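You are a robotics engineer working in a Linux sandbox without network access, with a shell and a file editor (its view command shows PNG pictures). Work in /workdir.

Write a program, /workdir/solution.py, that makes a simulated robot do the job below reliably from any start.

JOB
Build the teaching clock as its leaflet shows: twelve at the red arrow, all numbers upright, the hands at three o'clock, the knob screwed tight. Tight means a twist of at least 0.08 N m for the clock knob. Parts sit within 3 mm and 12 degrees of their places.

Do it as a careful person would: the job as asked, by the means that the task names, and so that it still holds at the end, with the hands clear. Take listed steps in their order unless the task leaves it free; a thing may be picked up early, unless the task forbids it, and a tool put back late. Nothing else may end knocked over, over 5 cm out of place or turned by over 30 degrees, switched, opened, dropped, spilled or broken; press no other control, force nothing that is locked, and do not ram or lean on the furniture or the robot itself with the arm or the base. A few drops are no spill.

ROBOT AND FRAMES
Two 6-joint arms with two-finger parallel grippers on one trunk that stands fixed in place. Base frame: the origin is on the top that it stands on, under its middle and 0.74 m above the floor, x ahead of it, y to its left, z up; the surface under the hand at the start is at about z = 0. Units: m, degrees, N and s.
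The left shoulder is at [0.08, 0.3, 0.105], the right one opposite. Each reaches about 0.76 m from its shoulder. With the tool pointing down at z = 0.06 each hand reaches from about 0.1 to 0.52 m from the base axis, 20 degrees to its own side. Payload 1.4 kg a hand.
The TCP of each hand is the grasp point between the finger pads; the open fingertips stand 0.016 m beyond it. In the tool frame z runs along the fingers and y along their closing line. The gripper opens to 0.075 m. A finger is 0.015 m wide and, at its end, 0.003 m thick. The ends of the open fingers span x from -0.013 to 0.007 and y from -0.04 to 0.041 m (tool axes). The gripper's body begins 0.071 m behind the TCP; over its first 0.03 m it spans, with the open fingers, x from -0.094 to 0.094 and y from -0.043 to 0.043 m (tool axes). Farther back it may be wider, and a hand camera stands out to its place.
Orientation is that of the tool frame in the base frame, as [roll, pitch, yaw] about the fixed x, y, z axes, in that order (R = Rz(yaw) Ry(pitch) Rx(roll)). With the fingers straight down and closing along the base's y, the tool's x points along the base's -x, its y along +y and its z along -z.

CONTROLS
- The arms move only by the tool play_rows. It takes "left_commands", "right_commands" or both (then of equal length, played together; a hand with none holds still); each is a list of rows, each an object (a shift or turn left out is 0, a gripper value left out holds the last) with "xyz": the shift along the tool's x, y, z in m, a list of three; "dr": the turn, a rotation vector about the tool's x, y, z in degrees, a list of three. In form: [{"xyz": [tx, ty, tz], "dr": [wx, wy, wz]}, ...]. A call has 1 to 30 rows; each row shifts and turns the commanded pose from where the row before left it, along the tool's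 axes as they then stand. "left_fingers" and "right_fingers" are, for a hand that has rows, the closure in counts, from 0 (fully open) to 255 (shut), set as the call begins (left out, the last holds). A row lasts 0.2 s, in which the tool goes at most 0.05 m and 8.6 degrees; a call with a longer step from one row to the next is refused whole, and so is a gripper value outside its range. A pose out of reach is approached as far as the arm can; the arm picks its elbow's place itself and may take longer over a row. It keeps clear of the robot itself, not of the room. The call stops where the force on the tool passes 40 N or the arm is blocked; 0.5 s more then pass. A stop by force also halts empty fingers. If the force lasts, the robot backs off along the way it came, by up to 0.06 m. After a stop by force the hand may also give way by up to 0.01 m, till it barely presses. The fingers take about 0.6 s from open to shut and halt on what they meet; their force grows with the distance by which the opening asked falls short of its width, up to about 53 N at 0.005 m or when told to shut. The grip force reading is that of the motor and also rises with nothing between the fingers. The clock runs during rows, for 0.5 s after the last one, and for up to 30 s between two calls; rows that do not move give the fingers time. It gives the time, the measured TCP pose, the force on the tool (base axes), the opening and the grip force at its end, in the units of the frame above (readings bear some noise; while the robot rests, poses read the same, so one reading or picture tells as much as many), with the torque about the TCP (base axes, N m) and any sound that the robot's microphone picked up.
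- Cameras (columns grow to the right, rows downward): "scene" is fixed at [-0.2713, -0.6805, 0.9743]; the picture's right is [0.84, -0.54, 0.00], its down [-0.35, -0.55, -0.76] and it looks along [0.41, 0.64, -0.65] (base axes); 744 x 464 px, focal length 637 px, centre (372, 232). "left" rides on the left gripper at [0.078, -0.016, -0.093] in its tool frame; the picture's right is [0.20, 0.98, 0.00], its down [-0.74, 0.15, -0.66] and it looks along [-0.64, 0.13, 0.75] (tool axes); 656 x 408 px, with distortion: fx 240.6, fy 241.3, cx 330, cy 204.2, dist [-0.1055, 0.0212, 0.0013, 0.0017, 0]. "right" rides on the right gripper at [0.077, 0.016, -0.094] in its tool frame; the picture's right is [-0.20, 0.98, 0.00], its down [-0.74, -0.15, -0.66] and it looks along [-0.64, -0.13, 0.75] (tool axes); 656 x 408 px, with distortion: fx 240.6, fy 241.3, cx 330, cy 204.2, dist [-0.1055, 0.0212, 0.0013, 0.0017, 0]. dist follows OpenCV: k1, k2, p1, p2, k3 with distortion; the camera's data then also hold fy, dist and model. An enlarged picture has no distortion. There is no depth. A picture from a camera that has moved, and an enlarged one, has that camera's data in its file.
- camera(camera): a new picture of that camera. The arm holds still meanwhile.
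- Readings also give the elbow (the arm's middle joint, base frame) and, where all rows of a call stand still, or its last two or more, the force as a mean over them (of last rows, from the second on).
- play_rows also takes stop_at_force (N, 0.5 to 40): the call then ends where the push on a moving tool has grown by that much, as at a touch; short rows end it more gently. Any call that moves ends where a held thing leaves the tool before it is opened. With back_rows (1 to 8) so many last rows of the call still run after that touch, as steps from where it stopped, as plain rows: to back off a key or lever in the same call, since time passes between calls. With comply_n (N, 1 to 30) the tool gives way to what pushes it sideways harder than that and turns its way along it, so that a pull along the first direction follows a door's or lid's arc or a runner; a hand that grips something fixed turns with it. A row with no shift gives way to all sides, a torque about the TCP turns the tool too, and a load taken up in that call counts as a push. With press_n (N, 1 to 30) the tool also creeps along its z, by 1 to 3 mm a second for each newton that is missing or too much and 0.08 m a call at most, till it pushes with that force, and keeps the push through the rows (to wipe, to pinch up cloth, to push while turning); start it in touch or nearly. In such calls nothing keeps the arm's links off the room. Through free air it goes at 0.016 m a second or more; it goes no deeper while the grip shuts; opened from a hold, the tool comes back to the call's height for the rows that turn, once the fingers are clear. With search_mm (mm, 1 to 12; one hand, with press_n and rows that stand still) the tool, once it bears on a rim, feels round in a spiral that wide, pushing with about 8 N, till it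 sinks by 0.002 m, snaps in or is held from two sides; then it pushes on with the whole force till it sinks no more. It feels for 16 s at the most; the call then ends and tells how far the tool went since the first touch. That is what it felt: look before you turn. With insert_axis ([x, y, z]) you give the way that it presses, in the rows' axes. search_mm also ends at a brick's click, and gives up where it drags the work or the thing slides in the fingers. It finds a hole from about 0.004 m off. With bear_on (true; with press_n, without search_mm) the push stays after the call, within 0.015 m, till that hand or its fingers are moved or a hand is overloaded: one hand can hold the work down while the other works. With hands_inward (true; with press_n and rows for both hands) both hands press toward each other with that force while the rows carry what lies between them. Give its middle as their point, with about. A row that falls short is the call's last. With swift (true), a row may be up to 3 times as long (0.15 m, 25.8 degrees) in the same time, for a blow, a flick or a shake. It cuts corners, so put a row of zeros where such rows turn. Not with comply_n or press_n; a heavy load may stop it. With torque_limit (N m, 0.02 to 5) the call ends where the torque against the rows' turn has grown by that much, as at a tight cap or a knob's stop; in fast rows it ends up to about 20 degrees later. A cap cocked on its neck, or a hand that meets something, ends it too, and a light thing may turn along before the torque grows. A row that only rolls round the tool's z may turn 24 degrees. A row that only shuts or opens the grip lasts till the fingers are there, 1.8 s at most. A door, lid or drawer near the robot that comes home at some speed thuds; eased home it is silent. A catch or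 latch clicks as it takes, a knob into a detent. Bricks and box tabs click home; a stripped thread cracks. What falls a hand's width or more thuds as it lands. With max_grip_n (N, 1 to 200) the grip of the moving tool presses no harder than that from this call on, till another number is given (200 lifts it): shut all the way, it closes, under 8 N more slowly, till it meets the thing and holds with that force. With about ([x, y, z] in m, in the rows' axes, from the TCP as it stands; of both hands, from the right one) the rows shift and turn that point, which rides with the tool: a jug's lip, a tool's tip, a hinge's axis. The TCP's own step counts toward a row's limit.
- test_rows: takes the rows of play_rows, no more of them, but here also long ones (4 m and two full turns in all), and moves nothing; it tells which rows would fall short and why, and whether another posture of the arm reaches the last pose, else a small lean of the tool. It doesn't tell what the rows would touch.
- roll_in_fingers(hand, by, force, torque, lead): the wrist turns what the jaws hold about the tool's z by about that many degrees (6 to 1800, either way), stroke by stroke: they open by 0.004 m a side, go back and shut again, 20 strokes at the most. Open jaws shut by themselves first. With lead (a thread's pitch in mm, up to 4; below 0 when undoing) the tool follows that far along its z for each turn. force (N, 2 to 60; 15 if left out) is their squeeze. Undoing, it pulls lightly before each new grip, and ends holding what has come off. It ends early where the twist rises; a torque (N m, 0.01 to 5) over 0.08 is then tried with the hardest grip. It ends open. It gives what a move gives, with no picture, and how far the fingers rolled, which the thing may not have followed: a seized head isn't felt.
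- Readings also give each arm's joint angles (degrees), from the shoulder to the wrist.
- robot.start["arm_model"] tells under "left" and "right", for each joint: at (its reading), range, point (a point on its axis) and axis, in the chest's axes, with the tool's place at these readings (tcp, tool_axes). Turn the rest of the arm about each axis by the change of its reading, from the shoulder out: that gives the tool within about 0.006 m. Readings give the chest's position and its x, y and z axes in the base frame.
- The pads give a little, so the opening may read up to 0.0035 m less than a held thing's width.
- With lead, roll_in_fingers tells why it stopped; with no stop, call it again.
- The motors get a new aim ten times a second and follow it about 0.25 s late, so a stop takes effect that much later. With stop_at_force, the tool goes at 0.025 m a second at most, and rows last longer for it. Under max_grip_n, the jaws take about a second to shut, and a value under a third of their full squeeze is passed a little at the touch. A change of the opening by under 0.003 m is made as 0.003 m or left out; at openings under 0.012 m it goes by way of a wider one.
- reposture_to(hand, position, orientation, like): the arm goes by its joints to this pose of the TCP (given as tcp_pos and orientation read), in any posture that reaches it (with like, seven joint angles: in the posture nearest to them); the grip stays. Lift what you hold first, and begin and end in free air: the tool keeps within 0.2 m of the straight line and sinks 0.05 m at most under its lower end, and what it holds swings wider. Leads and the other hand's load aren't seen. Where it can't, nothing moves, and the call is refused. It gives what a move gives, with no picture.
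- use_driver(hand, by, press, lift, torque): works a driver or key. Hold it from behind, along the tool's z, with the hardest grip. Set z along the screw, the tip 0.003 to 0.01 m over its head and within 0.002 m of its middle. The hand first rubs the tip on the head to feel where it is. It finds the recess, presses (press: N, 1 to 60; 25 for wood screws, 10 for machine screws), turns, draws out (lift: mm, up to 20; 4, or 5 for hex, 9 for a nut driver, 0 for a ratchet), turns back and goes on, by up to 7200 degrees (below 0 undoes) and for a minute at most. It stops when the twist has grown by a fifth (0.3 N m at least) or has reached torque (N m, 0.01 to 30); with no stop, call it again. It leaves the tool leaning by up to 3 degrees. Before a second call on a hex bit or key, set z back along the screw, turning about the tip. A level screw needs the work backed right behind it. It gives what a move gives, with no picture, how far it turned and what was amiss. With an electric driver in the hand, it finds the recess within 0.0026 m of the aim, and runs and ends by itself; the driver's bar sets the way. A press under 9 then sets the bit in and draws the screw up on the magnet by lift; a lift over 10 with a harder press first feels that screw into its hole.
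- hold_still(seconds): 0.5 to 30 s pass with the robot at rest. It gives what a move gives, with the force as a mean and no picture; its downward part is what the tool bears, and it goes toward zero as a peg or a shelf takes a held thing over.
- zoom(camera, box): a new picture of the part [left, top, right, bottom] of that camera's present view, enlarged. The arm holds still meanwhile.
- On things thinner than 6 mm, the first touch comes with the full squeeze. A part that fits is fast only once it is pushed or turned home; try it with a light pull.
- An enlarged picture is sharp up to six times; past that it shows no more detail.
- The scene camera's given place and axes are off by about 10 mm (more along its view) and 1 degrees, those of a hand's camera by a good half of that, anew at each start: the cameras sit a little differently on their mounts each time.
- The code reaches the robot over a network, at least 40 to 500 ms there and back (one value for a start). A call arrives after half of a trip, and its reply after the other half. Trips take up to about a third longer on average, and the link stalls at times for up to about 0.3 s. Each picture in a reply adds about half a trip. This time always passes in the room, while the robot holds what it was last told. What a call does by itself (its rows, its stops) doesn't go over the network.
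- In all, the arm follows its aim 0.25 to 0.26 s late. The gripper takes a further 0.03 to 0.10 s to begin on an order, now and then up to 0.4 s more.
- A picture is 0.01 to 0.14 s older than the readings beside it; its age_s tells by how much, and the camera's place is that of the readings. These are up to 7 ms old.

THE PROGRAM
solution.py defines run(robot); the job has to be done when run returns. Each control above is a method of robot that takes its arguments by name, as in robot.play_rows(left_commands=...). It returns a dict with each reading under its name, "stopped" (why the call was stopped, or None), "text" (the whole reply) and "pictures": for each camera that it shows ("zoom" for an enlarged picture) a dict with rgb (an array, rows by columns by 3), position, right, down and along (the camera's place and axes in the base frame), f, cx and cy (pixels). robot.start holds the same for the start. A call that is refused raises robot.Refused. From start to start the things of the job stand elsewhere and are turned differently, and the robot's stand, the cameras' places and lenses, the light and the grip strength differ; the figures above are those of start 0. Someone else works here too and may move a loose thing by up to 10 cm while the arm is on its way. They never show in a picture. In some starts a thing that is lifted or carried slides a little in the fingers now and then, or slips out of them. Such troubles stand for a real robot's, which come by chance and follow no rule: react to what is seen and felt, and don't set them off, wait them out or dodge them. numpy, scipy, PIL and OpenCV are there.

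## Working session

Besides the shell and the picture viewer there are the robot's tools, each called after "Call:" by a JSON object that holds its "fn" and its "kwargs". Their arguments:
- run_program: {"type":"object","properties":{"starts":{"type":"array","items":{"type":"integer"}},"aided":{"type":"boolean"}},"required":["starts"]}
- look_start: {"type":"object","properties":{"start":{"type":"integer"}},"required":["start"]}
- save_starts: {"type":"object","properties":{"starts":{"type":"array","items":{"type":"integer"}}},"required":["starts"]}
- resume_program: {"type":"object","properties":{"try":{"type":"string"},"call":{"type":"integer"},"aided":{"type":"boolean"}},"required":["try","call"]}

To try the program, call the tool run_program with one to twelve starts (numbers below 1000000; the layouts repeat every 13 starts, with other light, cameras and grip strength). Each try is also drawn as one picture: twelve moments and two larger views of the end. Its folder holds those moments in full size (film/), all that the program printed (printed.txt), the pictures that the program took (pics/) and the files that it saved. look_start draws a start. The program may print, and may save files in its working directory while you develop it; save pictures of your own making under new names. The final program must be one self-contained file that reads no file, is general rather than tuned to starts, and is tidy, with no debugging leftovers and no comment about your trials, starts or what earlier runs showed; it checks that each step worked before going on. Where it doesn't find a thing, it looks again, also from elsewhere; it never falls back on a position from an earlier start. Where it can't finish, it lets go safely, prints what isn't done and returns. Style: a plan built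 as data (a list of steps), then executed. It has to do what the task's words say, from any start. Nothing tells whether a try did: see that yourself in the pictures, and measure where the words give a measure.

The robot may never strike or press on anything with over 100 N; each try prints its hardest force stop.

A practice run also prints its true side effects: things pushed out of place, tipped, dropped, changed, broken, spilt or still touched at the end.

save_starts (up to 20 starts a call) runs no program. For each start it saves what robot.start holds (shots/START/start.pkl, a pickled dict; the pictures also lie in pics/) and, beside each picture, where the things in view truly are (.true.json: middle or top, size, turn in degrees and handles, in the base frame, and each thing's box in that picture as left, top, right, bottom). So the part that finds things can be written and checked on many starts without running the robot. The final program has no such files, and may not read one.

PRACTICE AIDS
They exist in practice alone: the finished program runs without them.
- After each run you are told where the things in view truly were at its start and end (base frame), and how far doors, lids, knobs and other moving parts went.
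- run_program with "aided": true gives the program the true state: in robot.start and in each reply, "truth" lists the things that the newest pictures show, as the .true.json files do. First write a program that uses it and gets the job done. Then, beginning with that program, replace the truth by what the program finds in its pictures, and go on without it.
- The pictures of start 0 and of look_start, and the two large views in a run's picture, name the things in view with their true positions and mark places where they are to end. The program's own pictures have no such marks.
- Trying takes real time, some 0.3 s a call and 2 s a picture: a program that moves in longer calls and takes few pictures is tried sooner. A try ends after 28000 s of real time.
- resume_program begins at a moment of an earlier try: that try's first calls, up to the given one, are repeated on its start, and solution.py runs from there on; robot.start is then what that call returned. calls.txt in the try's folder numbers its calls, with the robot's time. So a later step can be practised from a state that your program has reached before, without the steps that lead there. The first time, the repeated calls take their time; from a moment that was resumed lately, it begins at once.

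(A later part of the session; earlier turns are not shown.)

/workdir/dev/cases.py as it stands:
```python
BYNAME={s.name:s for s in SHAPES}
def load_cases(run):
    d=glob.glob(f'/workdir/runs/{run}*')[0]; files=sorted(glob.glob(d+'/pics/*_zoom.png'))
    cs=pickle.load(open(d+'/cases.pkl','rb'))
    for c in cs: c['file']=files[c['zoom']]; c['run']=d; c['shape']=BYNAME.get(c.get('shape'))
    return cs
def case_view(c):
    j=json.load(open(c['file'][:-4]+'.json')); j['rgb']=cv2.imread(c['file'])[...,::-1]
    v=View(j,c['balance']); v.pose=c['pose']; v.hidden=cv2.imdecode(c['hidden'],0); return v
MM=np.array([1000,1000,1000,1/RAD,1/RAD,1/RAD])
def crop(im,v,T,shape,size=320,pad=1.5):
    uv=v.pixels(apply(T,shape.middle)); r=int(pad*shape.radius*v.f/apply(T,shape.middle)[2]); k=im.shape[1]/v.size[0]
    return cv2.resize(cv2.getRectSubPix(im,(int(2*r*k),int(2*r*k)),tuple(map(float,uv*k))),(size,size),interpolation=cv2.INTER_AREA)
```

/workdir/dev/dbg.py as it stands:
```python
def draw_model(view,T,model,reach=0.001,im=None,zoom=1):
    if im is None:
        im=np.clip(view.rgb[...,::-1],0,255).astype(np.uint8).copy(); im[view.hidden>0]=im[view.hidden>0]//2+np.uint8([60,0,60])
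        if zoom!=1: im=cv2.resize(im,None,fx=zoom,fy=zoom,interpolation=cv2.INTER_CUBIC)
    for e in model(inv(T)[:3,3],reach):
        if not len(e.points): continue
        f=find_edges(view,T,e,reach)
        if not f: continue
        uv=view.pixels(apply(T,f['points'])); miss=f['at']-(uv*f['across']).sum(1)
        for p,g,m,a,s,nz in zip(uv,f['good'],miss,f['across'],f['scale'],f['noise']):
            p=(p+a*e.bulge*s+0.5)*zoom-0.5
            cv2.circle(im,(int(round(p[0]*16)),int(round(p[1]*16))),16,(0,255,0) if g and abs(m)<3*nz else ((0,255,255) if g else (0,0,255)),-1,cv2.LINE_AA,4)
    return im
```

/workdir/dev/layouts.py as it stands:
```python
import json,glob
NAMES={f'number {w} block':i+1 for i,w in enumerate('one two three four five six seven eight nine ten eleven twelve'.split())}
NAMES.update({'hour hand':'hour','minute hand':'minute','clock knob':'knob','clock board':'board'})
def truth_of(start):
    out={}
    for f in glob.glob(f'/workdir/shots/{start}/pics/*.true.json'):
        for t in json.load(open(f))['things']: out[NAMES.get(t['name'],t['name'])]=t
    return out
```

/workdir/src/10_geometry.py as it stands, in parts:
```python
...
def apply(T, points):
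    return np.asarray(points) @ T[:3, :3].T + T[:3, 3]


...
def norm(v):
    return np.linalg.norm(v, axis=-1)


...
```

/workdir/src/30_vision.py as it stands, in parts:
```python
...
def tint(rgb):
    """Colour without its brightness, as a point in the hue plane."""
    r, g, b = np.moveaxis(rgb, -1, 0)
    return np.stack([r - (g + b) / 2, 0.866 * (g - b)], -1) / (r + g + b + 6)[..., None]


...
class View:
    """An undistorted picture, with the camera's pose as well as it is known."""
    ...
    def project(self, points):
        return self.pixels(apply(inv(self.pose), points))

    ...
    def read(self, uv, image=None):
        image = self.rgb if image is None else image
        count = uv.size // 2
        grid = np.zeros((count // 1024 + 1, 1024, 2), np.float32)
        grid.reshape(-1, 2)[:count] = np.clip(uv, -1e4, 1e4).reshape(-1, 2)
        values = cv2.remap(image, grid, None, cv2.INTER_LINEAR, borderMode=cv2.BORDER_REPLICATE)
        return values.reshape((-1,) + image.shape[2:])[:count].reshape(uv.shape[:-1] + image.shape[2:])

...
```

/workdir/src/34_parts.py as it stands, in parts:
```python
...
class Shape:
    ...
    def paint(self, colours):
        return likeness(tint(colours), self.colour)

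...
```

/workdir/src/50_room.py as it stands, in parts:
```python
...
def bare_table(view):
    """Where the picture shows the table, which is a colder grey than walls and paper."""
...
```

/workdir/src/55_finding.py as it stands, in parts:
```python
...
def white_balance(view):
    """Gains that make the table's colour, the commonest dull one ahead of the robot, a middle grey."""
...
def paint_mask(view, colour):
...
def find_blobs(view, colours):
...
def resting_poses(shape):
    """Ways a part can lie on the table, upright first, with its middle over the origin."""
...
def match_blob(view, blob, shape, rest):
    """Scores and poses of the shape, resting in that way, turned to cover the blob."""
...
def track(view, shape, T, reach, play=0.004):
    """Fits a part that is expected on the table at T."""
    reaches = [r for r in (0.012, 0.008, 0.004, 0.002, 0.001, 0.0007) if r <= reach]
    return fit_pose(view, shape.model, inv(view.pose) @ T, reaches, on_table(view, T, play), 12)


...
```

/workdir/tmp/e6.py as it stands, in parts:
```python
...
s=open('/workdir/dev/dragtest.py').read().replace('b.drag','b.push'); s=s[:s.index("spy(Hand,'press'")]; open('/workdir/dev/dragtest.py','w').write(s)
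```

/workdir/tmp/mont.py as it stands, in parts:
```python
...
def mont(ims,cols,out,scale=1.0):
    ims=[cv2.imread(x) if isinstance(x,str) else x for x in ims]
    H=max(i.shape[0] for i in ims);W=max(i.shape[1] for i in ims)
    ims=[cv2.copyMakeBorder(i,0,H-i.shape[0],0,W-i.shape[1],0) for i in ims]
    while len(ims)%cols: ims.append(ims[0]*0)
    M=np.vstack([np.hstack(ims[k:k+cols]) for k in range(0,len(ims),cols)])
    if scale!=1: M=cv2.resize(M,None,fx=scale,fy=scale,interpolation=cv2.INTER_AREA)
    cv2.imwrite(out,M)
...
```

```bash
cd /workdir; cat src/55_finding.py; cat dev/lib.py
```

```text
# ---------------------------------------------------------------------------
# Finding the board and the parts without knowing where they are
# ---------------------------------------------------------------------------

TABLE_GREY = 110


def white_balance(view):
    """Gains that make the table's colour, the commonest dull one ahead of the robot, a middle grey."""
    colours, seen = from_above(view, MAP, 0)
    colours = colours[seen & (norm(MAP - (0.25, 0)) < 0.36)]
    if len(colours) < 150:
        return np.ones(3)
    colours = colours[colours.sum(1) > 0.7 * np.median(colours.sum(1))]
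    tints, middle, grey = tint(colours), np.zeros(2), TABLE_GREY * np.ones(3)
    for width in (0.2, 0.12, 0.08, 0.05, 0.03, 0.02):
        near = norm(tints - middle) < width
        if near.sum() < 40:
            break
        middle, grey = np.median(tints[near], 0), np.median(colours[near], 0)
    return TABLE_GREY / grey


def from_above(view, grid, z):
    """The picture laid out on a level grid, and where it is seen at all."""
    local = apply(inv(view.pose), lift(grid, z))
    uv = view.pixels(local)
    return view.read(uv), view.visible(uv) & (local[..., 2] > 0.03)


def spot_board(view):
    """Likely poses of the board: a ring of wood round a pale dial, with a red arrow on it."""
    cell = 0.005
    grid = np.stack(np.meshgrid(np.arange(-0.1, 0.85, cell), np.arange(-0.7, 0.8, cell), indexing="ij"), -1)
    colours, seen = from_above(view, grid, BOARD_TOP)
    plain = is_plain(colours)
    pale = plain & (colours.mean(-1) > 1.15 * TABLE_GREY)
    radius = cell * norm(np.stack(np.mgrid[-30:31, -30:31], -1))
    score = 0
    for sign, inner, outer in ((~plain, 0.074, 0.119), (pale, 0.015, 0.062), (plain, 0.132, 0.15)):
        ring = np.float32((radius > inner) & (radius < outer))
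        score = score + cv2.filter2D(np.float32(seen * (2.0 * sign - 1)), -1, ring / ring.sum())
    wood = cv2.filter2D(np.float32(seen & is_wood(colours)), -1, np.float32(abs(radius - 0.095) < 0.025))
    score[wood < 100] = 0
    if score.max() < 1.0:
        return []
    centre = grid.reshape(-1, 2)[score.argmax()]
    angles = np.arange(120) * 3 * RAD
    colours, seen = from_above(view, centre + heading(angles)[:, None] * np.linspace(0.043, 0.06, 8)[:, None], DIAL_TOP)
    red = ndimage.gaussian_filter1d((likeness(tint(colours), "red") * seen).mean(1), 2, mode="wrap")
    return [flat(*centre, angles[red.argmax()] - np.pi / 2)] if red.max() > 0.1 else []


def paint_mask(view, colour):
    smooth = cv2.GaussianBlur(view.rgb, (0, 0), 0.7)
    if colour != "grey":
        return likeness(tint(smooth), colour) > 0.5
    size = int(0.07 * view.scale(view.ground(view.size / 2, 0)))
    light = smooth.sum(-1)
    small = cv2.resize(light, None, fx=9 / max(size, 9), fy=9 / max(size, 9), interpolation=cv2.INTER_AREA)
    around = cv2.resize(ndimage.median_filter(small, 9), tuple(view.size))
    return is_plain(smooth) & (light > 1.25 * around)


class Blob:
    """A patch of one paint that is about as large as a part."""

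    def __init__(self, view, colour, mask, window):
        self.colour, self.mask, self.window = colour, mask, window
        self.corner = np.array([window[1].start, window[0].start])
        self.uv = np.stack([columns, rows], 1) + self.corner
        self.middle = view.ground(self.uv.mean(0), 0.012)
        self.scale = view.scale(self.middle)
        slant = -unit(self.middle - view.pose[:3, 3]) @ view.pose[:3, 2]
        self.area = len(rows) / self.scale ** 2 * abs(slant)
        self.length = np.ptp(self.uv, axis=0).max() / self.scale
        rim = ndimage.binary_dilation(np.pad(mask, 2), iterations=2)
        self.shown = view.visible(np.argwhere(rim & ~np.pad(mask, 2))[:, ::-1] + self.corner - 2.0).mean()


def find_blobs(view, colours):
    blobs = []
    for colour in colours:
        labels, _ = ndimage.label(paint_mask(view, colour) & (view.hidden == 0))
        for index, window in enumerate(ndimage.find_objects(labels)):
            mask = labels[window] == index + 1
            if mask.sum() < 12:
                continue
            blob = Blob(view, colour, ndimage.binary_fill_holes(mask), window)
            least, most, longest = (2e-4, 9e-4, 0.045) if colour == "grey" else (2.5e-4, 3.5e-3, 0.12)
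            if least < blob.area < most and blob.length < longest and norm(blob.middle) < 1.1 and blob.scale > 0:
                blobs.append(blob)
    return blobs


def resting_poses(shape):
    """Ways a part can lie on the table, upright first, with its middle over the origin."""
    turns = [np.eye(3), turn(1, np.pi)]
    if shape in BLOCKS:
        normals = edge_normals(shape.outlines[0])
        for normal in normals[::1 if len(normals) < 8 else 4 if shape.is_round else 12]:
            turns.append(turn(1, np.pi / 2) @ turn(2, -np.arctan2(normal[1], normal[0])))
    return [frame(R, -R @ shape.middle * (1, 1, 0) - (0, 0, (shape.corners @ R[2]).min())) for R in turns]


def match_blob(view, blob, shape, rest):
    """Scores and poses of the shape, resting in that way, turned to cover the blob."""
    size = 72
    zoom = size / (2.3 * shape.radius * blob.scale + 0.6 * blob.length * blob.scale)
    centre = blob.uv.mean(0)
    grid = centre + (np.stack(np.mgrid[:size, :size][::-1], -1) - size / 2) / zoom
    body = view.read(grid - blob.corner + 1, np.pad(np.float32(blob.mask), 1))
    light = view.read(grid, cv2.GaussianBlur(brightness(view.rgb), (0, 0), max(0.4 / zoom, 0.3)))
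    core = cv2.erode(np.uint8(body > 0.5), np.ones((5, 5), np.uint8)) > 0
    plain = 1 - shape.paint(view.read(grid))
    ink = core * np.clip(plain * np.sign(shape.ink * (light - np.median(light[body > 0.5]))), 0, 1)
    ink = cv2.GaussianBlur(np.float32(ink), (0, 0), 1.0)
    shown = view.visible(grid)

    def drawn(T):
        def cells(points):
            return np.int32(16 * ((view.project(apply(T, points)) - centre) * zoom + size / 2))

        solid_part, marks = np.zeros((2, size, size), np.uint8)
        for piece in shape.pieces:
            cv2.fillConvexPoly(solid_part, cv2.convexHull(cells(piece)), 1, shift=4)
        if shape.numeral and apply(inv(T), view.pose[:3, 3])[2] > shape.height + 0.03:
            cv2.fillPoly(marks, [cells(lift(stroke, shape.height)) for stroke in shape.numeral], 1, shift=4)
        return solid_part * shown, marks * shown

    height = apply(rest, shape.middle)[2]
    found = []
    for yaw in np.arange(0, 360, 8) * RAD:
        at = view.ground(centre, height)
        T = flat(*at[:2], yaw) @ rest
        for _ in range(1 if blob.shown > 0.95 else 3):
            moments = cv2.moments(drawn(T)[0])
            off = (np.array([moments["m10"], moments["m01"]]) / max(moments["m00"], 1) - size / 2) / zoom
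            T = shifted(T, *(view.ground(centre - off, height) - at))
        solid_part, marks = drawn(T)
        score = np.minimum(solid_part, body).sum() / np.maximum(solid_part, body).sum()
        if marks.any():
            marks = cv2.GaussianBlur(np.float32(marks), (0, 0), 1.0)
            score += 0.5 * cv2.matchTemplate(ink, marks[3:-3, 3:-3], cv2.TM_CCORR_NORMED).max() - 0.4
        else:
            score -= min(6 * ink.sum() / body.sum(), 0.4) * (shape in BLOCKS)
        found.append((score, T))
    return found


def on_table(view, T, play=0.004):
    """A prior for a part that lies on the table near T, given in the base frame."""
    tolerance = np.array([0.02, 0.02, play, 0.7 * RAD, 0.7 * RAD, 0.5])

    def prior(seen):
        now = view.pose @ seen
        return np.concatenate([now[:3, 3] - T[:3, 3], rotvec(now[:3, :3] @ T[:3, :3].T)]) / tolerance
    return prior


def track(view, shape, T, reach, play=0.004):
    """Fits a part that is expected on the table at T."""
    reaches = [r for r in (0.012, 0.008, 0.004, 0.002, 0.001, 0.0007) if r <= reach]
    return fit_pose(view, shape.model, inv(view.pose) @ T, reaches, on_table(view, T, play), 12)


def best_turn(view, shape, fit):
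    """Of the turns in which a block's outline looks the same, the one that its number agrees with."""
    T = view.pose @ fit.pose
    turned = [track(view, shape, T @ flat(0, 0, 2 * np.pi * k / shape.symmetry), 0.002) for k in range(1, shape.symmetry)]
    return max([fit] + [other for other in turned if other], key=lambda found: found.support)


def upper_part(shape, level):
    """The model of a part that shows only above that level."""
    def model(eye, reach):
        every = shape.model(eye, reach)
        for edges in every:
            keep = edges.points[:, 2] >= level
            edges.points, edges.outward, edges.along = edges.points[keep], edges.outward[keep], edges.along[keep]
        return every
    return model


def edge_scores(view, model, T, shifts):
    """How well the model's edges lie on edges of the picture, at T moved by each of the shifts."""
    every = model(inv(T)[:3, 3], 0.001)
    points, along = (np.vstack([getattr(edges, name)[::2] for edges in every]) for name in ("points", "along"))
    weight = np.concatenate([np.full(len(edges.points[::2]), edges.weight) for edges in every])
    local = apply(T, points)
    x, y = unit(view.pixels(local + 1e-4 * along @ T[:3, :3].T) - view.pixels(local)).T
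    slopes = view.read(view.pixels(local + shifts[:, None]), view.slopes(0.0004 * view.f / T[2, 3]))
    across = slopes[..., 0] * (y * y - x * x) - slopes[..., 1] * 2 * x * y
    return np.tanh(np.sqrt(np.maximum(across, 0)) / 0.7) @ weight


def track_held(view, shape, tool, held, sunk=0.0, fresh=False):
    """Fits a part between the pads of the tool: it may have slid along them or swung about their line."""
    pads = frame(held[:3, :3] @ turn(2, np.arctan2(-held[1, 0], held[1, 1])))
    model = upper_part(shape, sunk)
    spins = shape is not KNOB and (shape.is_round or shape not in BLOCKS)

    def fitted(start, shift, swing, spin):
        tolerance = np.array([shift, min(shift, 0.001), shift, 0.7 * RAD, swing * RAD, spin * RAD])

        def prior(T):
            return step_of(inv(pads) @ inv(tool) @ T @ inv(start) @ pads) / tolerance
        return fit_pose(view, model, tool @ start, [0.002, 0.001, 0.0007][shift < 0.001:], prior, 12)

    kept = fitted(held, 0.002, 1, 5) if fresh else fitted(held, 0.0002, 0.2, 0.3)
    if kept and kept.support > (0.85 if shape in POINTERS else 0.75):
        return kept
    steps = np.stack(np.meshgrid(np.arange(-10, 11), 0, np.arange(-10, 17)), -1).reshape(-1, 3) * 1e-3
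    angles = np.arange(-30, 31, 3) * RAD
    starts = [frame(turn(1, angle)) @ held for angle in angles]
    if spins:
        starts += [held @ flat(0, 0, angle) for angle in angles]
    scores = np.array([edge_scores(view, model, tool @ start, steps @ tool[:3, :3].T) for start in starts])
    scores *= 1 - 0.25 * (np.resize(abs(angles), len(starts))[:, None] / (30 * RAD) + norm(steps) / 0.03)
    start, step = np.unravel_index(scores.argmax(), scores.shape)
    slid = fitted(shifted(starts[start], *steps[step]), 0.002, 3, 3)
    if slid and slid.support > max(0.6, kept.support + (0.07 if shape in POINTERS else 0.15) if kept else 0):
        return slid
    return kept if kept and kept.support > 0.5 else None


def recognise(view, blob, shapes, level=0.0):
    """How surely the blob is which of the shapes, with its fit; None if none agrees with the picture."""
    if blob.colour == "grey":
        fit = track(view, KNOB, flat(*view.ground(blob.uv.mean(0), level + KNOB.height)[:2], 0, level), 0.004)
        return (fit.support + 1, KNOB, fit) if fit and fit.support > 0.6 and KNOB in shapes else None
    best = None
    for upright in (True, False):
        guesses = []
        for shape in shapes:
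            rests = resting_poses(shape)
            for rest in rests[:1] if upright else rests[1:]:
                found = match_blob(view, blob, shape, shifted(rest, dz=level))
                scores = np.array([score for score, _ in found])
                peaks = np.flatnonzero(scores >= ndimage.maximum_filter1d(scores, 5, mode="wrap"))
                guesses += [(scores[k], shape, found[k][1]) for k in peaks]
        for score, shape, T in sorted(guesses, key=lambda guess: -guess[0])[:4]:
            fit = track(view, shape, T, 0.004)
            if fit and score > 0.5 and fit.support > 0.6:
                merit = fit.support + score - (0 if upright else 0.15)
                if not best or merit > best[0]:
                    best = merit, shape, fit
        if best and best[0] > 1.65:
            break
    return best
import glob,pickle,sys,json,time,os
for f in sorted(glob.glob('/workdir/src/*.py')): exec(compile(open(f).read(),f,'exec'))
sys.path.insert(0,'/workdir/tmp')
from mont import mont
np.set_printoptions(suppress=True,linewidth=200,precision=3)
def rpose(r,h): return frame(Rotation.from_euler('xyz',r[h+'_orientation'],degrees=True).as_matrix(), r[h+'_tcp_pos'])
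exec(open('/workdir/dev/dbg.py').read())
exec(open('/workdir/dev/layouts.py').read())
def undist(p,k=1.0):
    if 'dist' not in p: return p
    K=np.array([[p['f'],0,p['cx']-.5],[0,p['fy'],p['cy']-.5],[0,0,1]]); K2=K.copy(); K2[1,1]=K2[0,0]=p['f']*k
    q=dict(p); q['rgb']=cv2.undistort(p['rgb'],K,p['dist'],None,K2); q['f']=p['f']*k; del q['dist']; return q
from scipy.optimize import least_squares
exec(open('/workdir/dev/cases.py').read())
```

```bash
cd /workdir; cat dev/cases.py; cat tmp/mont.py; sed -n '275,283p' runs/026_start2/calls.txt | cut -c1-150; ls runs/026_start2/pics | sed -n '1,6p'; ls runs/026_start2/pics | wc -l
```

```text
BYNAME={s.name:s for s in SHAPES}
def load_cases(run):
    d=glob.glob(f'/workdir/runs/{run}*')[0]; files=sorted(glob.glob(d+'/pics/*_zoom.png'))
    cs=pickle.load(open(d+'/cases.pkl','rb'))
    for c in cs: c['file']=files[c['zoom']]; c['run']=d; c['shape']=BYNAME.get(c.get('shape'))
    return cs
def case_view(c):
    j=json.load(open(c['file'][:-4]+'.json')); j['rgb']=cv2.imread(c['file'])[...,::-1]
    v=View(j,c['balance']); v.pose=c['pose']; v.hidden=cv2.imdecode(c['hidden'],0); return v
MM=np.array([1000,1000,1000,1/RAD,1/RAD,1/RAD])
def crop(im,v,T,shape,size=320,pad=1.5):
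    uv=v.pixels(apply(T,shape.middle)); r=int(pad*shape.radius*v.f/apply(T,shape.middle)[2]); k=im.shape[1]/v.size[0]
    return cv2.resize(cv2.getRectSubPix(im,(int(2*r*k),int(2*r*k)),tuple(map(float,uv*k))),(size,size),interpolation=cv2.INTER_AREA)
import cv2,sys,numpy as np
def mont(ims,cols,out,scale=1.0):
    ims=[cv2.imread(x) if isinstance(x,str) else x for x in ims]
    H=max(i.shape[0] for i in ims);W=max(i.shape[1] for i in ims)
    ims=[cv2.copyMakeBorder(i,0,H-i.shape[0],0,W-i.shape[1],0) for i in ims]
    while len(ims)%cols: ims.append(ims[0]*0)
    M=np.vstack([np.hstack(ims[k:k+cols]) for k in range(0,len(ims),cols)])
    if scale!=1: M=cv2.resize(M,None,fx=scale,fy=scale,interpolation=cv2.INTER_AREA)
    cv2.imwrite(out,M)
if __name__=='__main__': mont(sys.argv[3:],int(sys.argv[1]),'/workdir/tmp/a.png',float(sys.argv[2]))
275 405.9 s play_rows
276 406.1 s zoom
277 406.5 s zoom
278 410.8 s play_rows
279 411.0 s zoom
280 411.5 s zoom
281 416.1 s play_rows
282 416.2 s zoom
283 416.6 s zoom
000_left.json
000_left.png
000_right.json
000_right.png
000_scene.json
000_scene.png
1334
```

```bash
cd /workdir; cat > tmp/v1.py <<'EOF'
exec(open('/workdir/dev/lib.py').read())
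cs=load_cases('026_start2')
sel=[c for c in cs if 274<c['n']<=280]
for c in sel: print(c['kind'],c['n'],c['camera'],c['file'][-20:])
ims=[]
for f in sorted(set(c['file'] for c in sel)): ims.append(cv2.resize(cv2.imread(f),(656,408)))
mont(ims,2,'tmp/a.png')
c=[c for c in sel if c['kind']=='part'][0]; v=case_view(c)
for b in find_blobs(v,['blue']): print(b.middle,b.area,b.length,b.shown)
m=paint_mask(v,'blue'); print(m.sum(), v.hidden[m].mean())
uv=v.project(apply(c['T'],c['shape'].middle)); print(uv, v.read(uv+np.array([[0,0],[20,0],[0,30],[0,-30],[-30,0]])), tint(v.read(uv+np.array([[0,0],[20,0],[0,30],[0,-30],[-30,0]]))))
EOF
python tmp/v1.py; grep -n "PAINT\|def likeness\|def tint\|def is_plain" -A6 src/30_vision.py | head -70
```

```text
part 276 left t2/pics/112_zoom.png
look 277 left 2/pics/1130_zoom.png
look 279 scene 2/pics/1132_zoom.png
recognise 280 scene 2/pics/1135_zoom.png
0 nan
[305.252 366.628] [[47.551 49.001 50.785]
 [50.708 51.797 54.515]
 [60.028 62.455 65.991]
 [44.152 44.788 45.927]
 [46.487 47.351 50.293]] [[-0.015 -0.01 ]
 [-0.015 -0.014]
 [-0.022 -0.016]
 [-0.009 -0.007]
 [-0.016 -0.017]]
14:def tint(rgb):
15-    """Colour without its brightness, as a point in the hue plane."""
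16-    r, g, b = np.moveaxis(rgb, -1, 0)
17-    return np.stack([r - (g + b) / 2, 0.866 * (g - b)], -1) / (r + g + b + 6)[..., None]
18-
19-
20:def likeness(tints, colour):
21-    """From 0 to 1: how much the tints look like that paint, in light or in shade."""
22-    aim = np.array(TINTS[colour])
23-    size = norm(aim)
24-    along = tints @ aim / size ** 2
25-    hue = abs(np.arctan2(tints[..., 1] * aim[0] - tints[..., 0] * aim[1], tints @ aim)) / RAD
26-    if colour == "wood":
--
235:def is_plain(colours):
236-    return norm(tint(colours)) < 0.08
237-
238-
239-def is_wood(colours):
240-    return likeness(tint(colours), "wood") > 0.5
241-/workdir/tmp/v1.py:10: RuntimeWarning: Mean of empty slice.
  m=paint_mask(v,'blue'); print(m.sum(), v.hidden[m].mean())
numpy/_core/_methods.py:144: RuntimeWarning: invalid value encountered in scalar divide
  ret = ret.dtype.type(ret / rcount)
```

View /workdir/tmp/a.png

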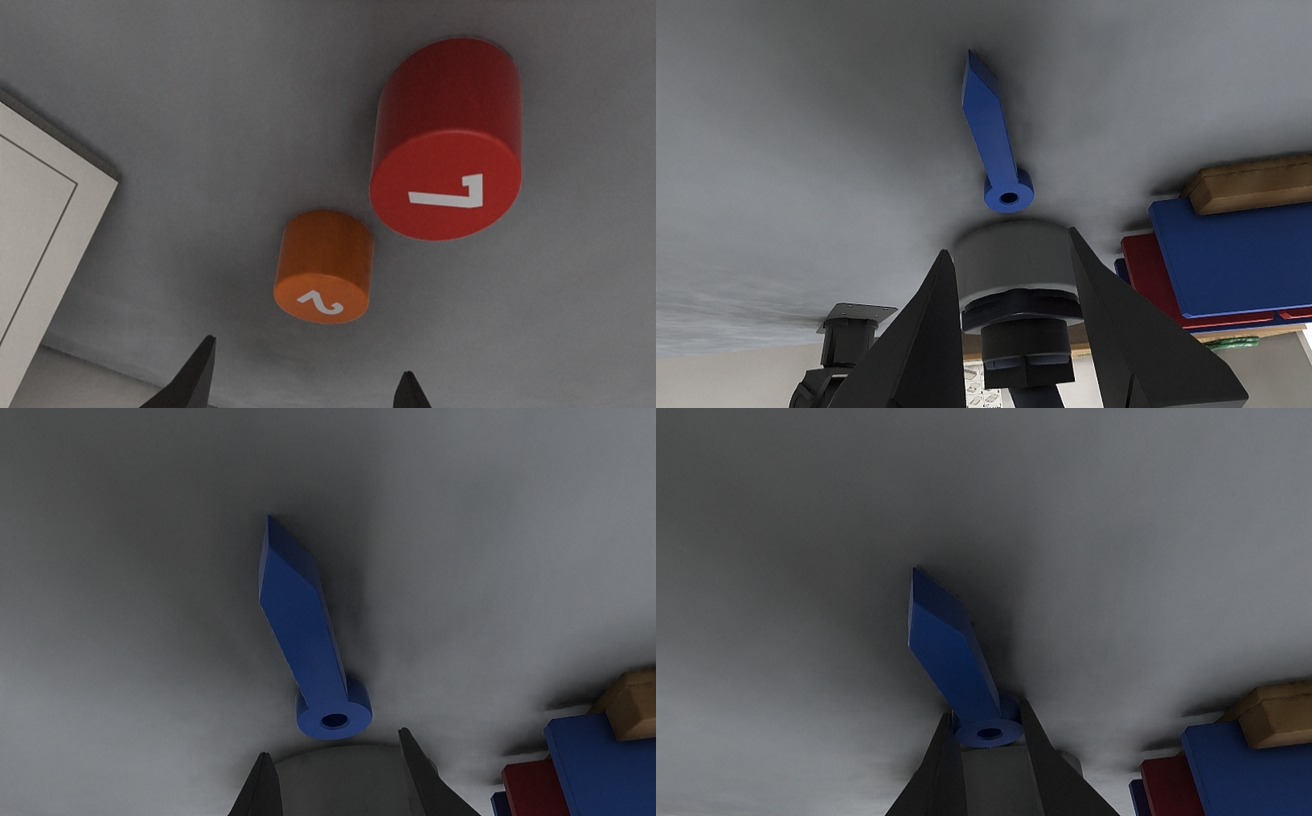

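```bash
cd /workdir; sed -i "s|files=sorted(glob.glob(d+'/pics/\*_zoom.png'))|files=sorted(glob.glob(d+'/pics/*_zoom.png'),key=lambda f:int(os.path.basename(f).split('_')[0]))|" dev/cases.py; python tmp/v1.py 2>&1 | tail -12; sed -n 1,35p src/30_vision.py
```

```text
recognise 280 scene t2/pics/318_zoom.png
[0.43  0.306 0.012] 0.0009732371386174434 0.041321415833178686 1.0
3394 0.0
[336.09  224.066] [[104.573 109.387 121.741]
 [ 36.472  45.992  78.616]
 [ 25.489  33.419  60.261]
 [ 34.269  48.629  89.986]
 [ 18.509  18.715  22.404]] [[-0.032 -0.031]
 [-0.155 -0.169]
 [-0.171 -0.186]
 [-0.196 -0.2  ]
 [-0.031 -0.049]]


# ---------------------------------------------------------------------------
# Pictures, colours and edges
# ---------------------------------------------------------------------------

TINTS = {
    "grey": (0.0, 0.0), "wood": (0.168, 0.101), "red": (0.40, 0.012), "orange": (0.333, 0.122),
    "yellow": (0.23, 0.244), "green": (-0.152, 0.217), "blue": (-0.216, -0.2),
    "purple": (0.006, -0.204),
}


def tint(rgb):
    """Colour without its brightness, as a point in the hue plane."""
    r, g, b = np.moveaxis(rgb, -1, 0)
    return np.stack([r - (g + b) / 2, 0.866 * (g - b)], -1) / (r + g + b + 6)[..., None]


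def likeness(tints, colour):
    """From 0 to 1: how much the tints look like that paint, in light or in shade."""
    aim = np.array(TINTS[colour])
    size = norm(aim)
    along = tints @ aim / size ** 2
    hue = abs(np.arctan2(tints[..., 1] * aim[0] - tints[..., 0] * aim[1], tints @ aim)) / RAD
    if colour == "wood":
        return np.clip((along - 0.35) / 0.3, 0, 1) * np.clip((12 - hue) / 4, 0, 1)
    least, spread = {"orange": (0.52, 11), "yellow": (0.45, 11), "red": (0.35, 13)}.get(colour, (0.3, 28))
    return np.clip((along - least) / 0.25, 0, 1) * np.clip((spread - hue) / (0.4 * spread), 0, 1)


class View:
    """An undistorted picture, with the camera's pose as well as it is known."""

    def __init__(self, picture, balance=(1, 1, 1)):
```

View /workdir/tmp/a.png

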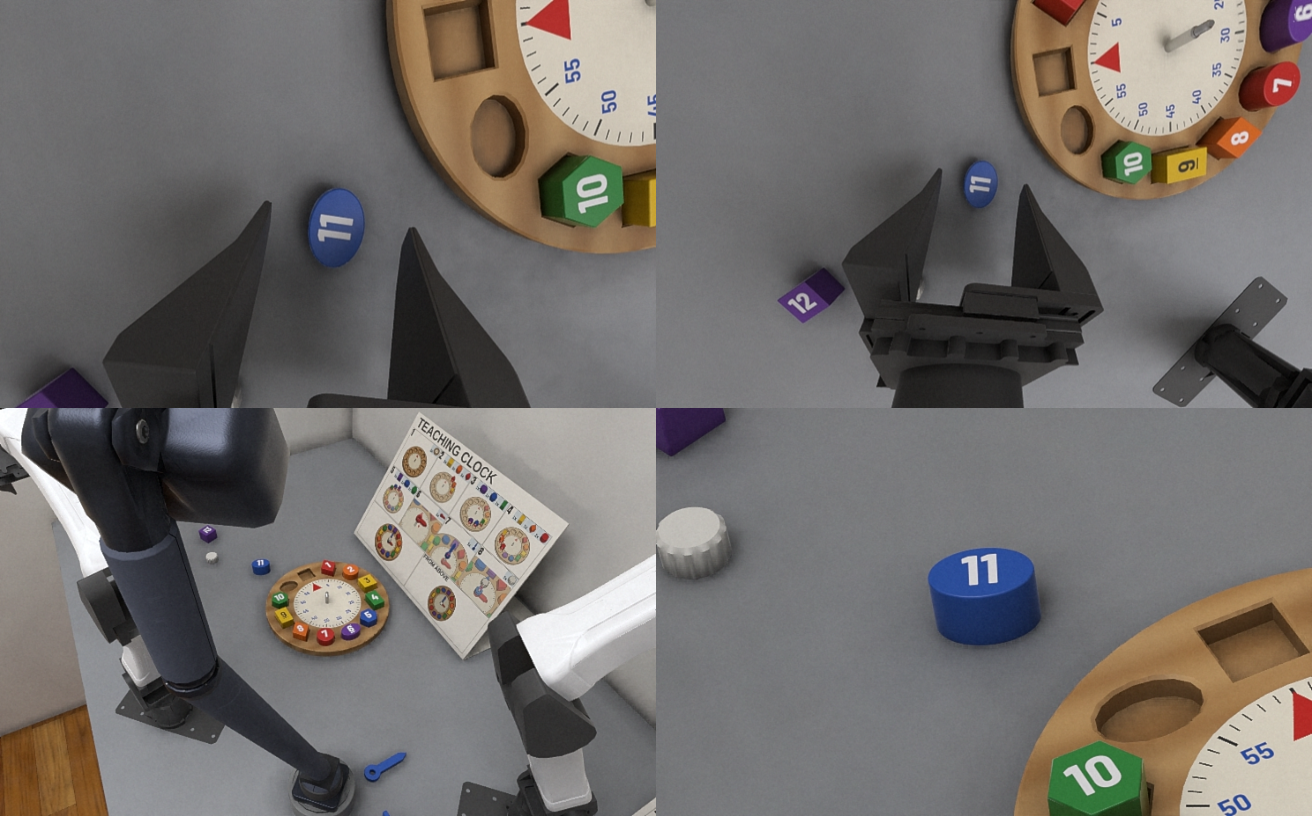

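```bash
cd /workdir; grep -n "def bare_table" -A16 src/*.py; cat > tmp/v2.py <<'EOF'
exec(open('/workdir/dev/lib.py').read())
cs=load_cases('026_start2')
sel=[c for c in cs if 274<c['n']<=280]
c=sel[-1]; v=case_view(c); s=BYNAME['block 11']
b=min(find_blobs(v,['blue']),key=lambda b:norm(b.middle-c['middle']))
for r in resting_poses(s)[:2]:
    f=match_blob(v,b,s,r); sc=np.array([x for x,_ in f]); print(sc.round(2))
    for k in np.argsort(-sc)[:3]:
        fit=track(v,s,f[k][1],0.004); print(k*8,sc[k],fit and fit.support)
print(c['balance'], v.read(np.array([[312,160.],[335,160],[290,170],[330,205]]))) 
print(s.paint(v.read(np.array([[312,160.],[335,160],[290,170],[330,205]]))))
c=sel[0]; v=case_view(c); bare=bare_table(v)
mont([np.uint8(np.clip(v.rgb[...,::-1],0,255)),cv2.cvtColor(np.uint8(bare*255),8)],2,'tmp/a.png')
print(c['balance'])
EOF
python tmp/v2.py; sed -n 1,132p src/34_parts.py
```

```text
src/50_room.py:54:def bare_table(view):
src/50_room.py-55-    """Where the picture shows the table, which is a colder grey than walls and paper."""
src/50_room.py-56-    smooth = cv2.GaussianBlur(view.rgb, (0, 0), 1.5)
src/50_room.py-57-    warm, green = np.moveaxis(tint(smooth) @ np.array([(0.857, -0.515), (0.515, 0.857)]), -1, 0)
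src/50_room.py-58-    dull = (view.hidden == 0) & (abs(green) < 0.025) & (smooth.mean(-1) > 0.45 * TABLE_GREY)
src/50_room.py-59-    cold = warm[dull & (abs(warm) < 0.012)]
src/50_room.py-60-    usual = np.clip(np.median(cold), -0.006, 0.003) if cold.size else 0.0
src/50_room.py-61-    return dull & (warm < usual + 0.011) & (warm > usual - 0.025)
src/50_room.py-62-
src/50_room.py-63-
src/50_room.py-64-def open_ground(view, bare):
src/50_room.py-65-    """The bare table, with the small things that lie on it and, from afar, the floor."""
src/50_room.py-66-    labels, _ = ndimage.label(~bare & (view.hidden == 0))
src/50_room.py-67-    ground = bare.copy()
src/50_room.py-68-    for index, window in enumerate(ndimage.find_objects(labels), 1):
src/50_room.py-69-        ends = np.array([(w.start, w.stop) for w in window[::-1]]).T
src/50_room.py-70-        if np.ptp(ends, axis=0).max() < 0.1 * view.scale(view.ground(ends.mean(0), 0)):
[0.35 0.32 0.29 0.28 0.28 0.28 0.3  0.33 0.37 0.41 0.45 0.49 0.51 0.51 0.49 0.49 0.49 0.49 0.48 0.47 0.44 0.4  0.37 0.33 0.3  0.28 0.27 0.28 0.29 0.31 0.35 0.38 0.43 0.46 0.5  0.51 0.5  0.49 0.48
 0.49 0.49 0.48 0.46 0.42 0.39]
280 0.50977373 0.976798143851508
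104 0.50911963 0.8359201773835919
96 0.50590086 0.8403547671840353
[0.75 0.72 0.69 0.68 0.68 0.68 0.7  0.73 0.77 0.81 0.85 0.89 0.91 0.91 0.89 0.89 0.89 0.89 0.88 0.87 0.84 0.8  0.77 0.73 0.7  0.68 0.67 0.68 0.69 0.71 0.75 0.78 0.83 0.86 0.9  0.91 0.9  0.89 0.88
 0.89 0.89 0.88 0.86 0.82 0.79]
280 0.90977377 0.7432432432432432
104 0.9091196 0.964503351614869
96 0.90590084 0.4356853203568533
[0.932 0.925 0.903] [[111.846 111.972 112.866]
 [108.118 108.27  108.351]
 [109.982 109.196 110.157]
 [ 41.01   70.329 136.342]]
[0. 0. 0. 1.]
[0.598 0.621 0.656]


# ---------------------------------------------------------------------------
# The parts, and how they are told apart and located in a picture
# ---------------------------------------------------------------------------

def beyond(points, outline):
    """How far the points lie outside a convex outline."""
    return ((points[..., None, :] - outline) * edge_normals(outline)).sum(-1).max(-1)


class Shape:
    """A kind of part: upright convex prisms on z = 0, with a colour and a seat on the board."""

    def __init__(self, name, colour, outlines, height, seat, rounding, numeral=()):
        self.name, self.colour, self.outlines, self.height = name, colour, outlines, height
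        self.seat, self.rounding = seat, rounding
        self.pieces = [prism(o, 0, height) for o in outlines]
        self.corners = np.vstack(self.pieces)
        self.middle = (self.corners.min(0) + self.corners.max(0)) / 2
        self.radius = norm(self.corners - self.middle).max()
        self.numeral = [np.array(stroke.split(), float).reshape(-1, 2) * 1e-4 for stroke in numeral]
        self.is_round = np.ptp(norm(outlines[-1])) < 1e-6 and len(outlines[-1]) > 8
        self.symmetry = 1 if not numeral else 24 if self.is_round else self.turns_that_fit(outlines[0])
        self.ink = -1 if colour == "yellow" else 1
        rim = []
        for outline in outlines:
            points, normals = samples(outline, 0.0012, 0.0008)
            free = np.all([beyond(points, o) > 0.001 for o in outlines if o is not outline] + [points[:, 0] < 1], 0)
            rim.append(np.stack([points - rounding * normals, normals])[:, free])
        self.rim, self.normals = np.concatenate(rim, 1)
        self.uprights = [corner for o in outlines if len(o) <= 6
                         for corner in zip(grown(o, -0.3 * rounding), np.roll(edge_normals(o), 1, 0), edge_normals(o))
                         if norm(corner[0]) > 0.012]

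    @staticmethod
    def turns_that_fit(outline):
        return max(n for n in (1, 2, 4, 6) if beyond(outline @ turn(2, 2 * np.pi / n)[:2, :2], outline).max() < 1e-4)

    def paint(self, colours):
        return likeness(tint(colours), self.colour)

    def model(self, eye, reach):
        """From afar the outline of the paint; from near by every edge, as glare and shade spoil the colour."""
        def against_background(inner, outer):
            return (self.paint(inner) > 0.5) & (self.paint(outer) < 0.5)

        def painted(inner, outer):
            return self.paint(inner) > 0.3

        def in_view(points):
            at_top = points[:, :2] + (eye - points)[:, :2] * (top - points[:, 2:]) / max(eye[2], 2 * top)
            return np.all([beyond(at_top, outline) > -r for outline in self.outlines], 0)

        r, top = self.rounding, self.height - self.rounding
        facing = (unit(eye - lift(self.rim, top))[:, :2] * self.normals).sum(1)
        overlook = unit(eye - (0, 0, top))[2]
        far, near = facing < 0, facing > 0.06
        foot = (facing > 0.2 * (reach < 0.003)) & in_view(lift(self.rim + r * self.normals, r))
        if reach >= 0.003:
            return [level_edges(self.rim[side], self.normals[side], z, self.paint, against_background, bulge=r)
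                    for side, z in ((far, top), (foot, r))]
        face = np.clip(overlook / 0.3, 0, 1)
        edges = [
            level_edges(self.rim[far], self.normals[far], top, any_change, bulge=r, weight=max(face, 0.01), blur=1.5e-4),
            level_edges(self.rim[foot], self.normals[foot], r, any_change, painted, bulge=r, blur=1.5e-4),
            level_edges(self.rim[near] + 0.7 * r * self.normals[near], self.normals[near], top + 0.7 * r,
                        any_change, weight=0.6 if self.numeral else 0.25, blur=3e-4),
        ]
        for corner, before, after in self.uprights:
            points = lift(np.tile(corner, (int(self.height / 0.0012) - 2, 1)), 0.0)
            points[:, 2] = np.linspace(0.002, self.height - 0.002, len(points))
            shown = np.array([before, after]) @ unit(eye - points.mean(0))[:2]
            if shown.max() > 0.2 and abs(shown).min() > 0.03:
                points = points[in_view(points + lift(2 * r * unit(before + after), 0))]
                outward = np.tile(lift(unit(before + after), 0), (len(points), 1))
                upward = np.tile((0, 0, 1), (len(points), 1))
                edges.append(Edges(points, outward, upward, any_change, weight=0.5, blur=3e-4))
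        if self.numeral and face > 0:
            points, normals = map(np.vstack, zip(*[samples(s, 0.001, 0.0003) for s in self.numeral]))
            edges.append(level_edges(points, normals, self.height + 0.0005, lambda c: 2 * self.ink * brightness(c),
                                     weight=0.4 * face, blur=1.5e-4))
        return edges


class Pointer(Shape):
    """A clock hand: a hub with a hole, and a blade whose tip shows best how it is tilted."""

    def __init__(self, name, colour, length, seat):
        blade = np.array([(0.0065, 0), (0.0065, length - 0.0117), (0, length), (-0.0065, length - 0.0117), (-0.0065, 0)])
        super().__init__(name, colour, [ellipse(0.0128, 0.0128), blade], 0.01, seat, 0.0002)
        self.length = length
        repeats = np.where(self.rim[:, 1] > length - 0.0117, 3, 1)
        self.rim, self.normals = np.repeat(self.rim, repeats, 0), np.repeat(self.normals, repeats, 0)

    def model(self, eye, reach):
        edges = super().model(eye, reach)
        if reach < 0.003 and unit(eye)[2] > 0.5:
            around, bore = heading(np.arange(24) * 15 * RAD), 0.0043
            bottom, top = 0.0008, self.height - 0.0008
            lit = around[norm(bore * around + eye[:2] * (top - bottom) / eye[2]) < bore]
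            edges += [level_edges(bore * around, around, top, any_change, weight=0.6, blur=2e-4),
                      level_edges(bore * lit, lit, bottom, any_change, blur=1.5e-4)]
        return edges


class Knob(Shape):
    """Pale and fluted, with a flat disc on top."""

    def model(self, eye, reach):
        around, top = heading(np.arange(48) * 7.5 * RAD), 0.0117
        body = np.vstack([prism(0.0131 * around, 0, 0.0128), lift(top * around, self.height)])
        outline = silhouette([body], eye, 0.0012)
        if reach >= 0.003:
            return [Edges(*outline, lambda c: 2 * brightness(c), lambda a, b: is_plain(a))]
        near = around[around @ unit(eye)[:2] > -0.2]
        return [Edges(*outline, any_change, lambda a, b: is_plain(a), blur=2.5e-4),
                level_edges(top * near, near, self.height, lambda c: 3 * brightness(c), weight=0.5, blur=1.5e-4)]


def block(number):
    seat = flat(*pocket_centre(number), 0, POCKET_FLOOR)
    return Shape(f"block {number}", BLOCK_COLOURS[number - 1], [OUTLINES[BLOCK_SHAPES[number - 1]]],
                 0.025, seat, 0.0006, NUMERALS.get(number, ()))


BLOCKS = [block(number) for number in range(1, 13)]
HOUR_HAND = Pointer("hour hand", "red", 0.044, flat(0, 0, -np.pi / 2, DIAL_TOP))
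MINUTE_HAND = Pointer("minute hand", "blue", 0.065, flat(0, 0, 0, DIAL_TOP + 0.01))
KNOB = Knob("knob", "grey", [ellipse(0.0135, 0.0135)], 0.015, flat(0, 0, 0, DIAL_TOP + 0.021), 0.0005)
POINTERS = [HOUR_HAND, MINUTE_HAND]
SHAPES = BLOCKS + POINTERS + [KNOB]
```

View /workdir/tmp/a.png

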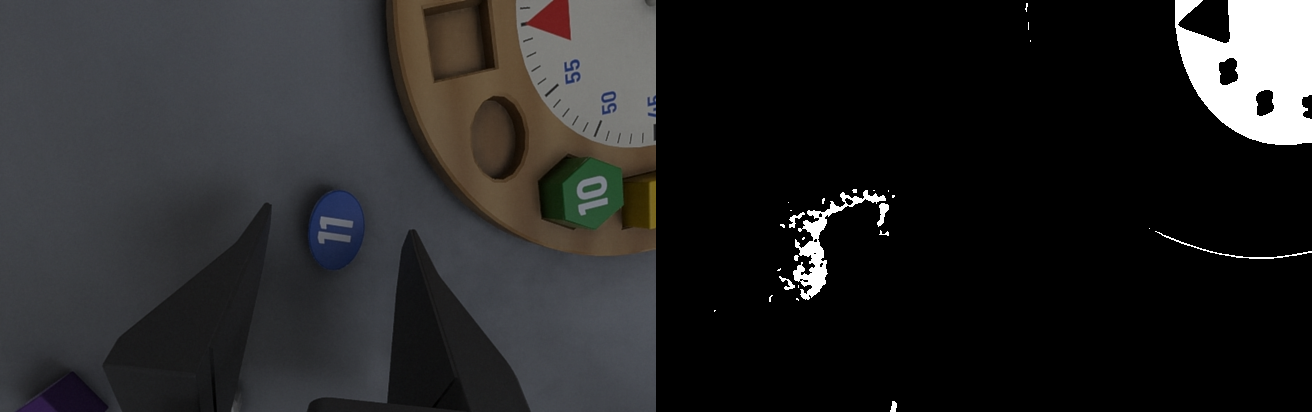

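```bash
cd /workdir; cat > tmp/v3.py <<'EOF'
exec(open('/workdir/dev/lib.py').read())
import re
rows=[]
for d in sorted(glob.glob('runs/02[4-6]_*'))+sorted(glob.glob('shots/*')):
    out=[]
    for cam in ('scene','left','right'):
        f=glob.glob(d+f'/pics/000_{cam}.png')
        if not f: continue
        j=json.load(open(f[0][:-4]+'.json')); j['rgb']=cv2.imread(f[0])[...,::-1]
        if 'dist' in j: j['dist']=np.array(j['dist'])
        out.append(white_balance(View(j)).round(2))
    print(d,*out)
mont([f'runs/026_start2/pics/000_{c}.png' for c in ('left','right')],2,'tmp/a.png')
EOF
python tmp/v3.py; sed -n 32,80p src/30_vision.py
```

```text
runs/024_start1 [0.86 0.87 0.88] [0.89 0.91 0.93] [0.72 0.89 0.98]
runs/025_start0 [0.85 0.81 0.76] [0.91 0.89 0.85] [0.95 0.88 0.83]
runs/025_start22 [1.05 1.05 1.04] [0.89 0.83 0.82] [0.91 0.88 0.84]
runs/025_start3 [0.88 0.89 0.9 ] [0.93 0.95 0.98] [0.82 0.8  0.79]
runs/025_start4 [0.89 0.88 0.9 ] [0.62 0.61 0.63] [0.59 0.58 0.59]
runs/026_start10 [1.01 0.95 0.93] [0.99 0.94 0.92] [1.2  1.14 1.05]
runs/026_start11 [0.79 0.81 0.84] [0.69 0.69 0.72] [0.77 0.8  0.83]
runs/026_start12 [0.79 0.79 0.77] [0.78 0.8  0.77] [0.82 0.77 0.71]
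runs/026_start2 [0.93 0.93 0.9 ] [0.6  0.62 0.66] [0.98 0.97 0.94]
runs/026_start5 [0.73 0.72 0.7 ] [0.8  0.8  0.79] [0.83 0.84 0.83]
runs/026_start6 [1.1  1.08 1.05] [0.89 0.92 0.91] [0.95 0.94 0.93]
runs/026_start7 [1.16 1.17 1.21] [1.02 1.06 1.13] [0.97 0.99 1.02]
runs/026_start8 [0.96 1.   1.01] [0.92 0.9  0.88] [0.83 0.81 0.77]
shots/0 [0.85 0.81 0.76] [0.91 0.89 0.85] [0.95 0.88 0.83]
shots/1 [0.86 0.87 0.88] [0.89 0.91 0.93] [0.72 0.89 0.98]
shots/10 [1.01 0.95 0.93] [0.99 0.94 0.92] [1.2  1.14 1.05]
shots/11 [0.79 0.81 0.84] [0.69 0.69 0.72] [0.77 0.8  0.83]
shots/12 [0.79 0.79 0.77] [0.78 0.8  0.77] [0.82 0.77 0.71]
shots/13 [1.   1.03 1.05] [0.86 0.88 0.89] [0.98 1.04 1.11]
shots/15 [1.01 0.97 0.91] [0.56 0.6  0.64] [0.8  0.79 0.77]
shots/17 [0.81 0.84 0.83] [0.75 0.73 0.69] [0.62 0.63 0.62]
shots/2 [0.93 0.93 0.9 ] [0.6  0.62 0.66] [0.98 0.97 0.94]
shots/20 [1.02 0.99 0.95] [1.14 1.1  1.07] [0.98 0.96 0.95]
shots/22 [1.05 1.05 1.04] [0.89 0.83 0.82] [0.91 0.88 0.84]
shots/3 [0.88 0.89 0.9 ] [0.93 0.95 0.98] [0.82 0.8  0.79]
shots/4 [0.89 0.88 0.9 ] [0.62 0.61 0.63] [0.59 0.58 0.59]
shots/5 [0.73 0.72 0.7 ] [0.8  0.8  0.79] [0.83 0.84 0.83]
shots/6 [1.1  1.08 1.05] [0.89 0.92 0.91] [0.95 0.94 0.93]
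shots/7 [1.16 1.17 1.21] [1.02 1.06 1.13] [0.97 0.99 1.02]
shots/8 [0.96 1.   1.01] [0.92 0.9  0.88] [0.83 0.81 0.77]
class View:
    """An undistorted picture, with the camera's pose as well as it is known."""

    def __init__(self, picture, balance=(1, 1, 1)):
        self.rgb = picture["rgb"].astype(np.float32) * np.float32(balance)
        self.f = picture["f"]
        self.centre = np.array([picture["cx"], picture["cy"]]) - 0.5
        self.size = np.array(self.rgb.shape[1::-1])
        axes = np.array([picture["right"], picture["down"], picture["along"]]).T
        self.given = frame(Rotation.from_matrix(axes).as_matrix(), picture["position"])
        self.pose = self.given
        self.hidden = np.zeros(self.rgb.shape[:2], np.uint8)
        self.slope_maps = {}

    def pixels(self, local):
        return self.centre + self.f * local[..., :2] / np.maximum(local[..., 2:], 1e-3)

    def project(self, points):
        return self.pixels(apply(inv(self.pose), points))

    def rays(self, uv):
        return lift((np.asarray(uv) - self.centre) / self.f, 1.0) @ self.pose[:3, :3].T

    def ground(self, uv, z):
        """Where the rays through these pixels meet the level z."""
        rays, eye = self.rays(uv), self.pose[:3, 3]
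        return eye + rays * ((z - eye[2]) / np.minimum(rays[..., 2], -1e-3))[..., None]

    def inside(self, uv, border=0):
        return ((uv >= border) & (uv <= self.size - 1 - border)).all(-1)

    def visible(self, uv):
        return self.inside(uv) & (self.read(uv, self.hidden) == 0)

    def read(self, uv, image=None):
        image = self.rgb if image is None else image
        count = uv.size // 2
        grid = np.zeros((count // 1024 + 1, 1024, 2), np.float32)
        grid.reshape(-1, 2)[:count] = np.clip(uv, -1e4, 1e4).reshape(-1, 2)
        values = cv2.remap(image, grid, None, cv2.INTER_LINEAR, borderMode=cv2.BORDER_REPLICATE)
        return values.reshape((-1,) + image.shape[2:])[:count].reshape(uv.shape[:-1] + image.shape[2:])

    def hide(self, points):
        """Marks the picture as covered by the convex body with these corners."""
        local = apply(inv(self.pose), points)
        if local[:, 2].min() > 0.005:
            hull = cv2.convexHull(np.round(self.pixels(local)).astype(np.int32))
            cv2.fillConvexPoly(self.hidden, hull, 255)
```

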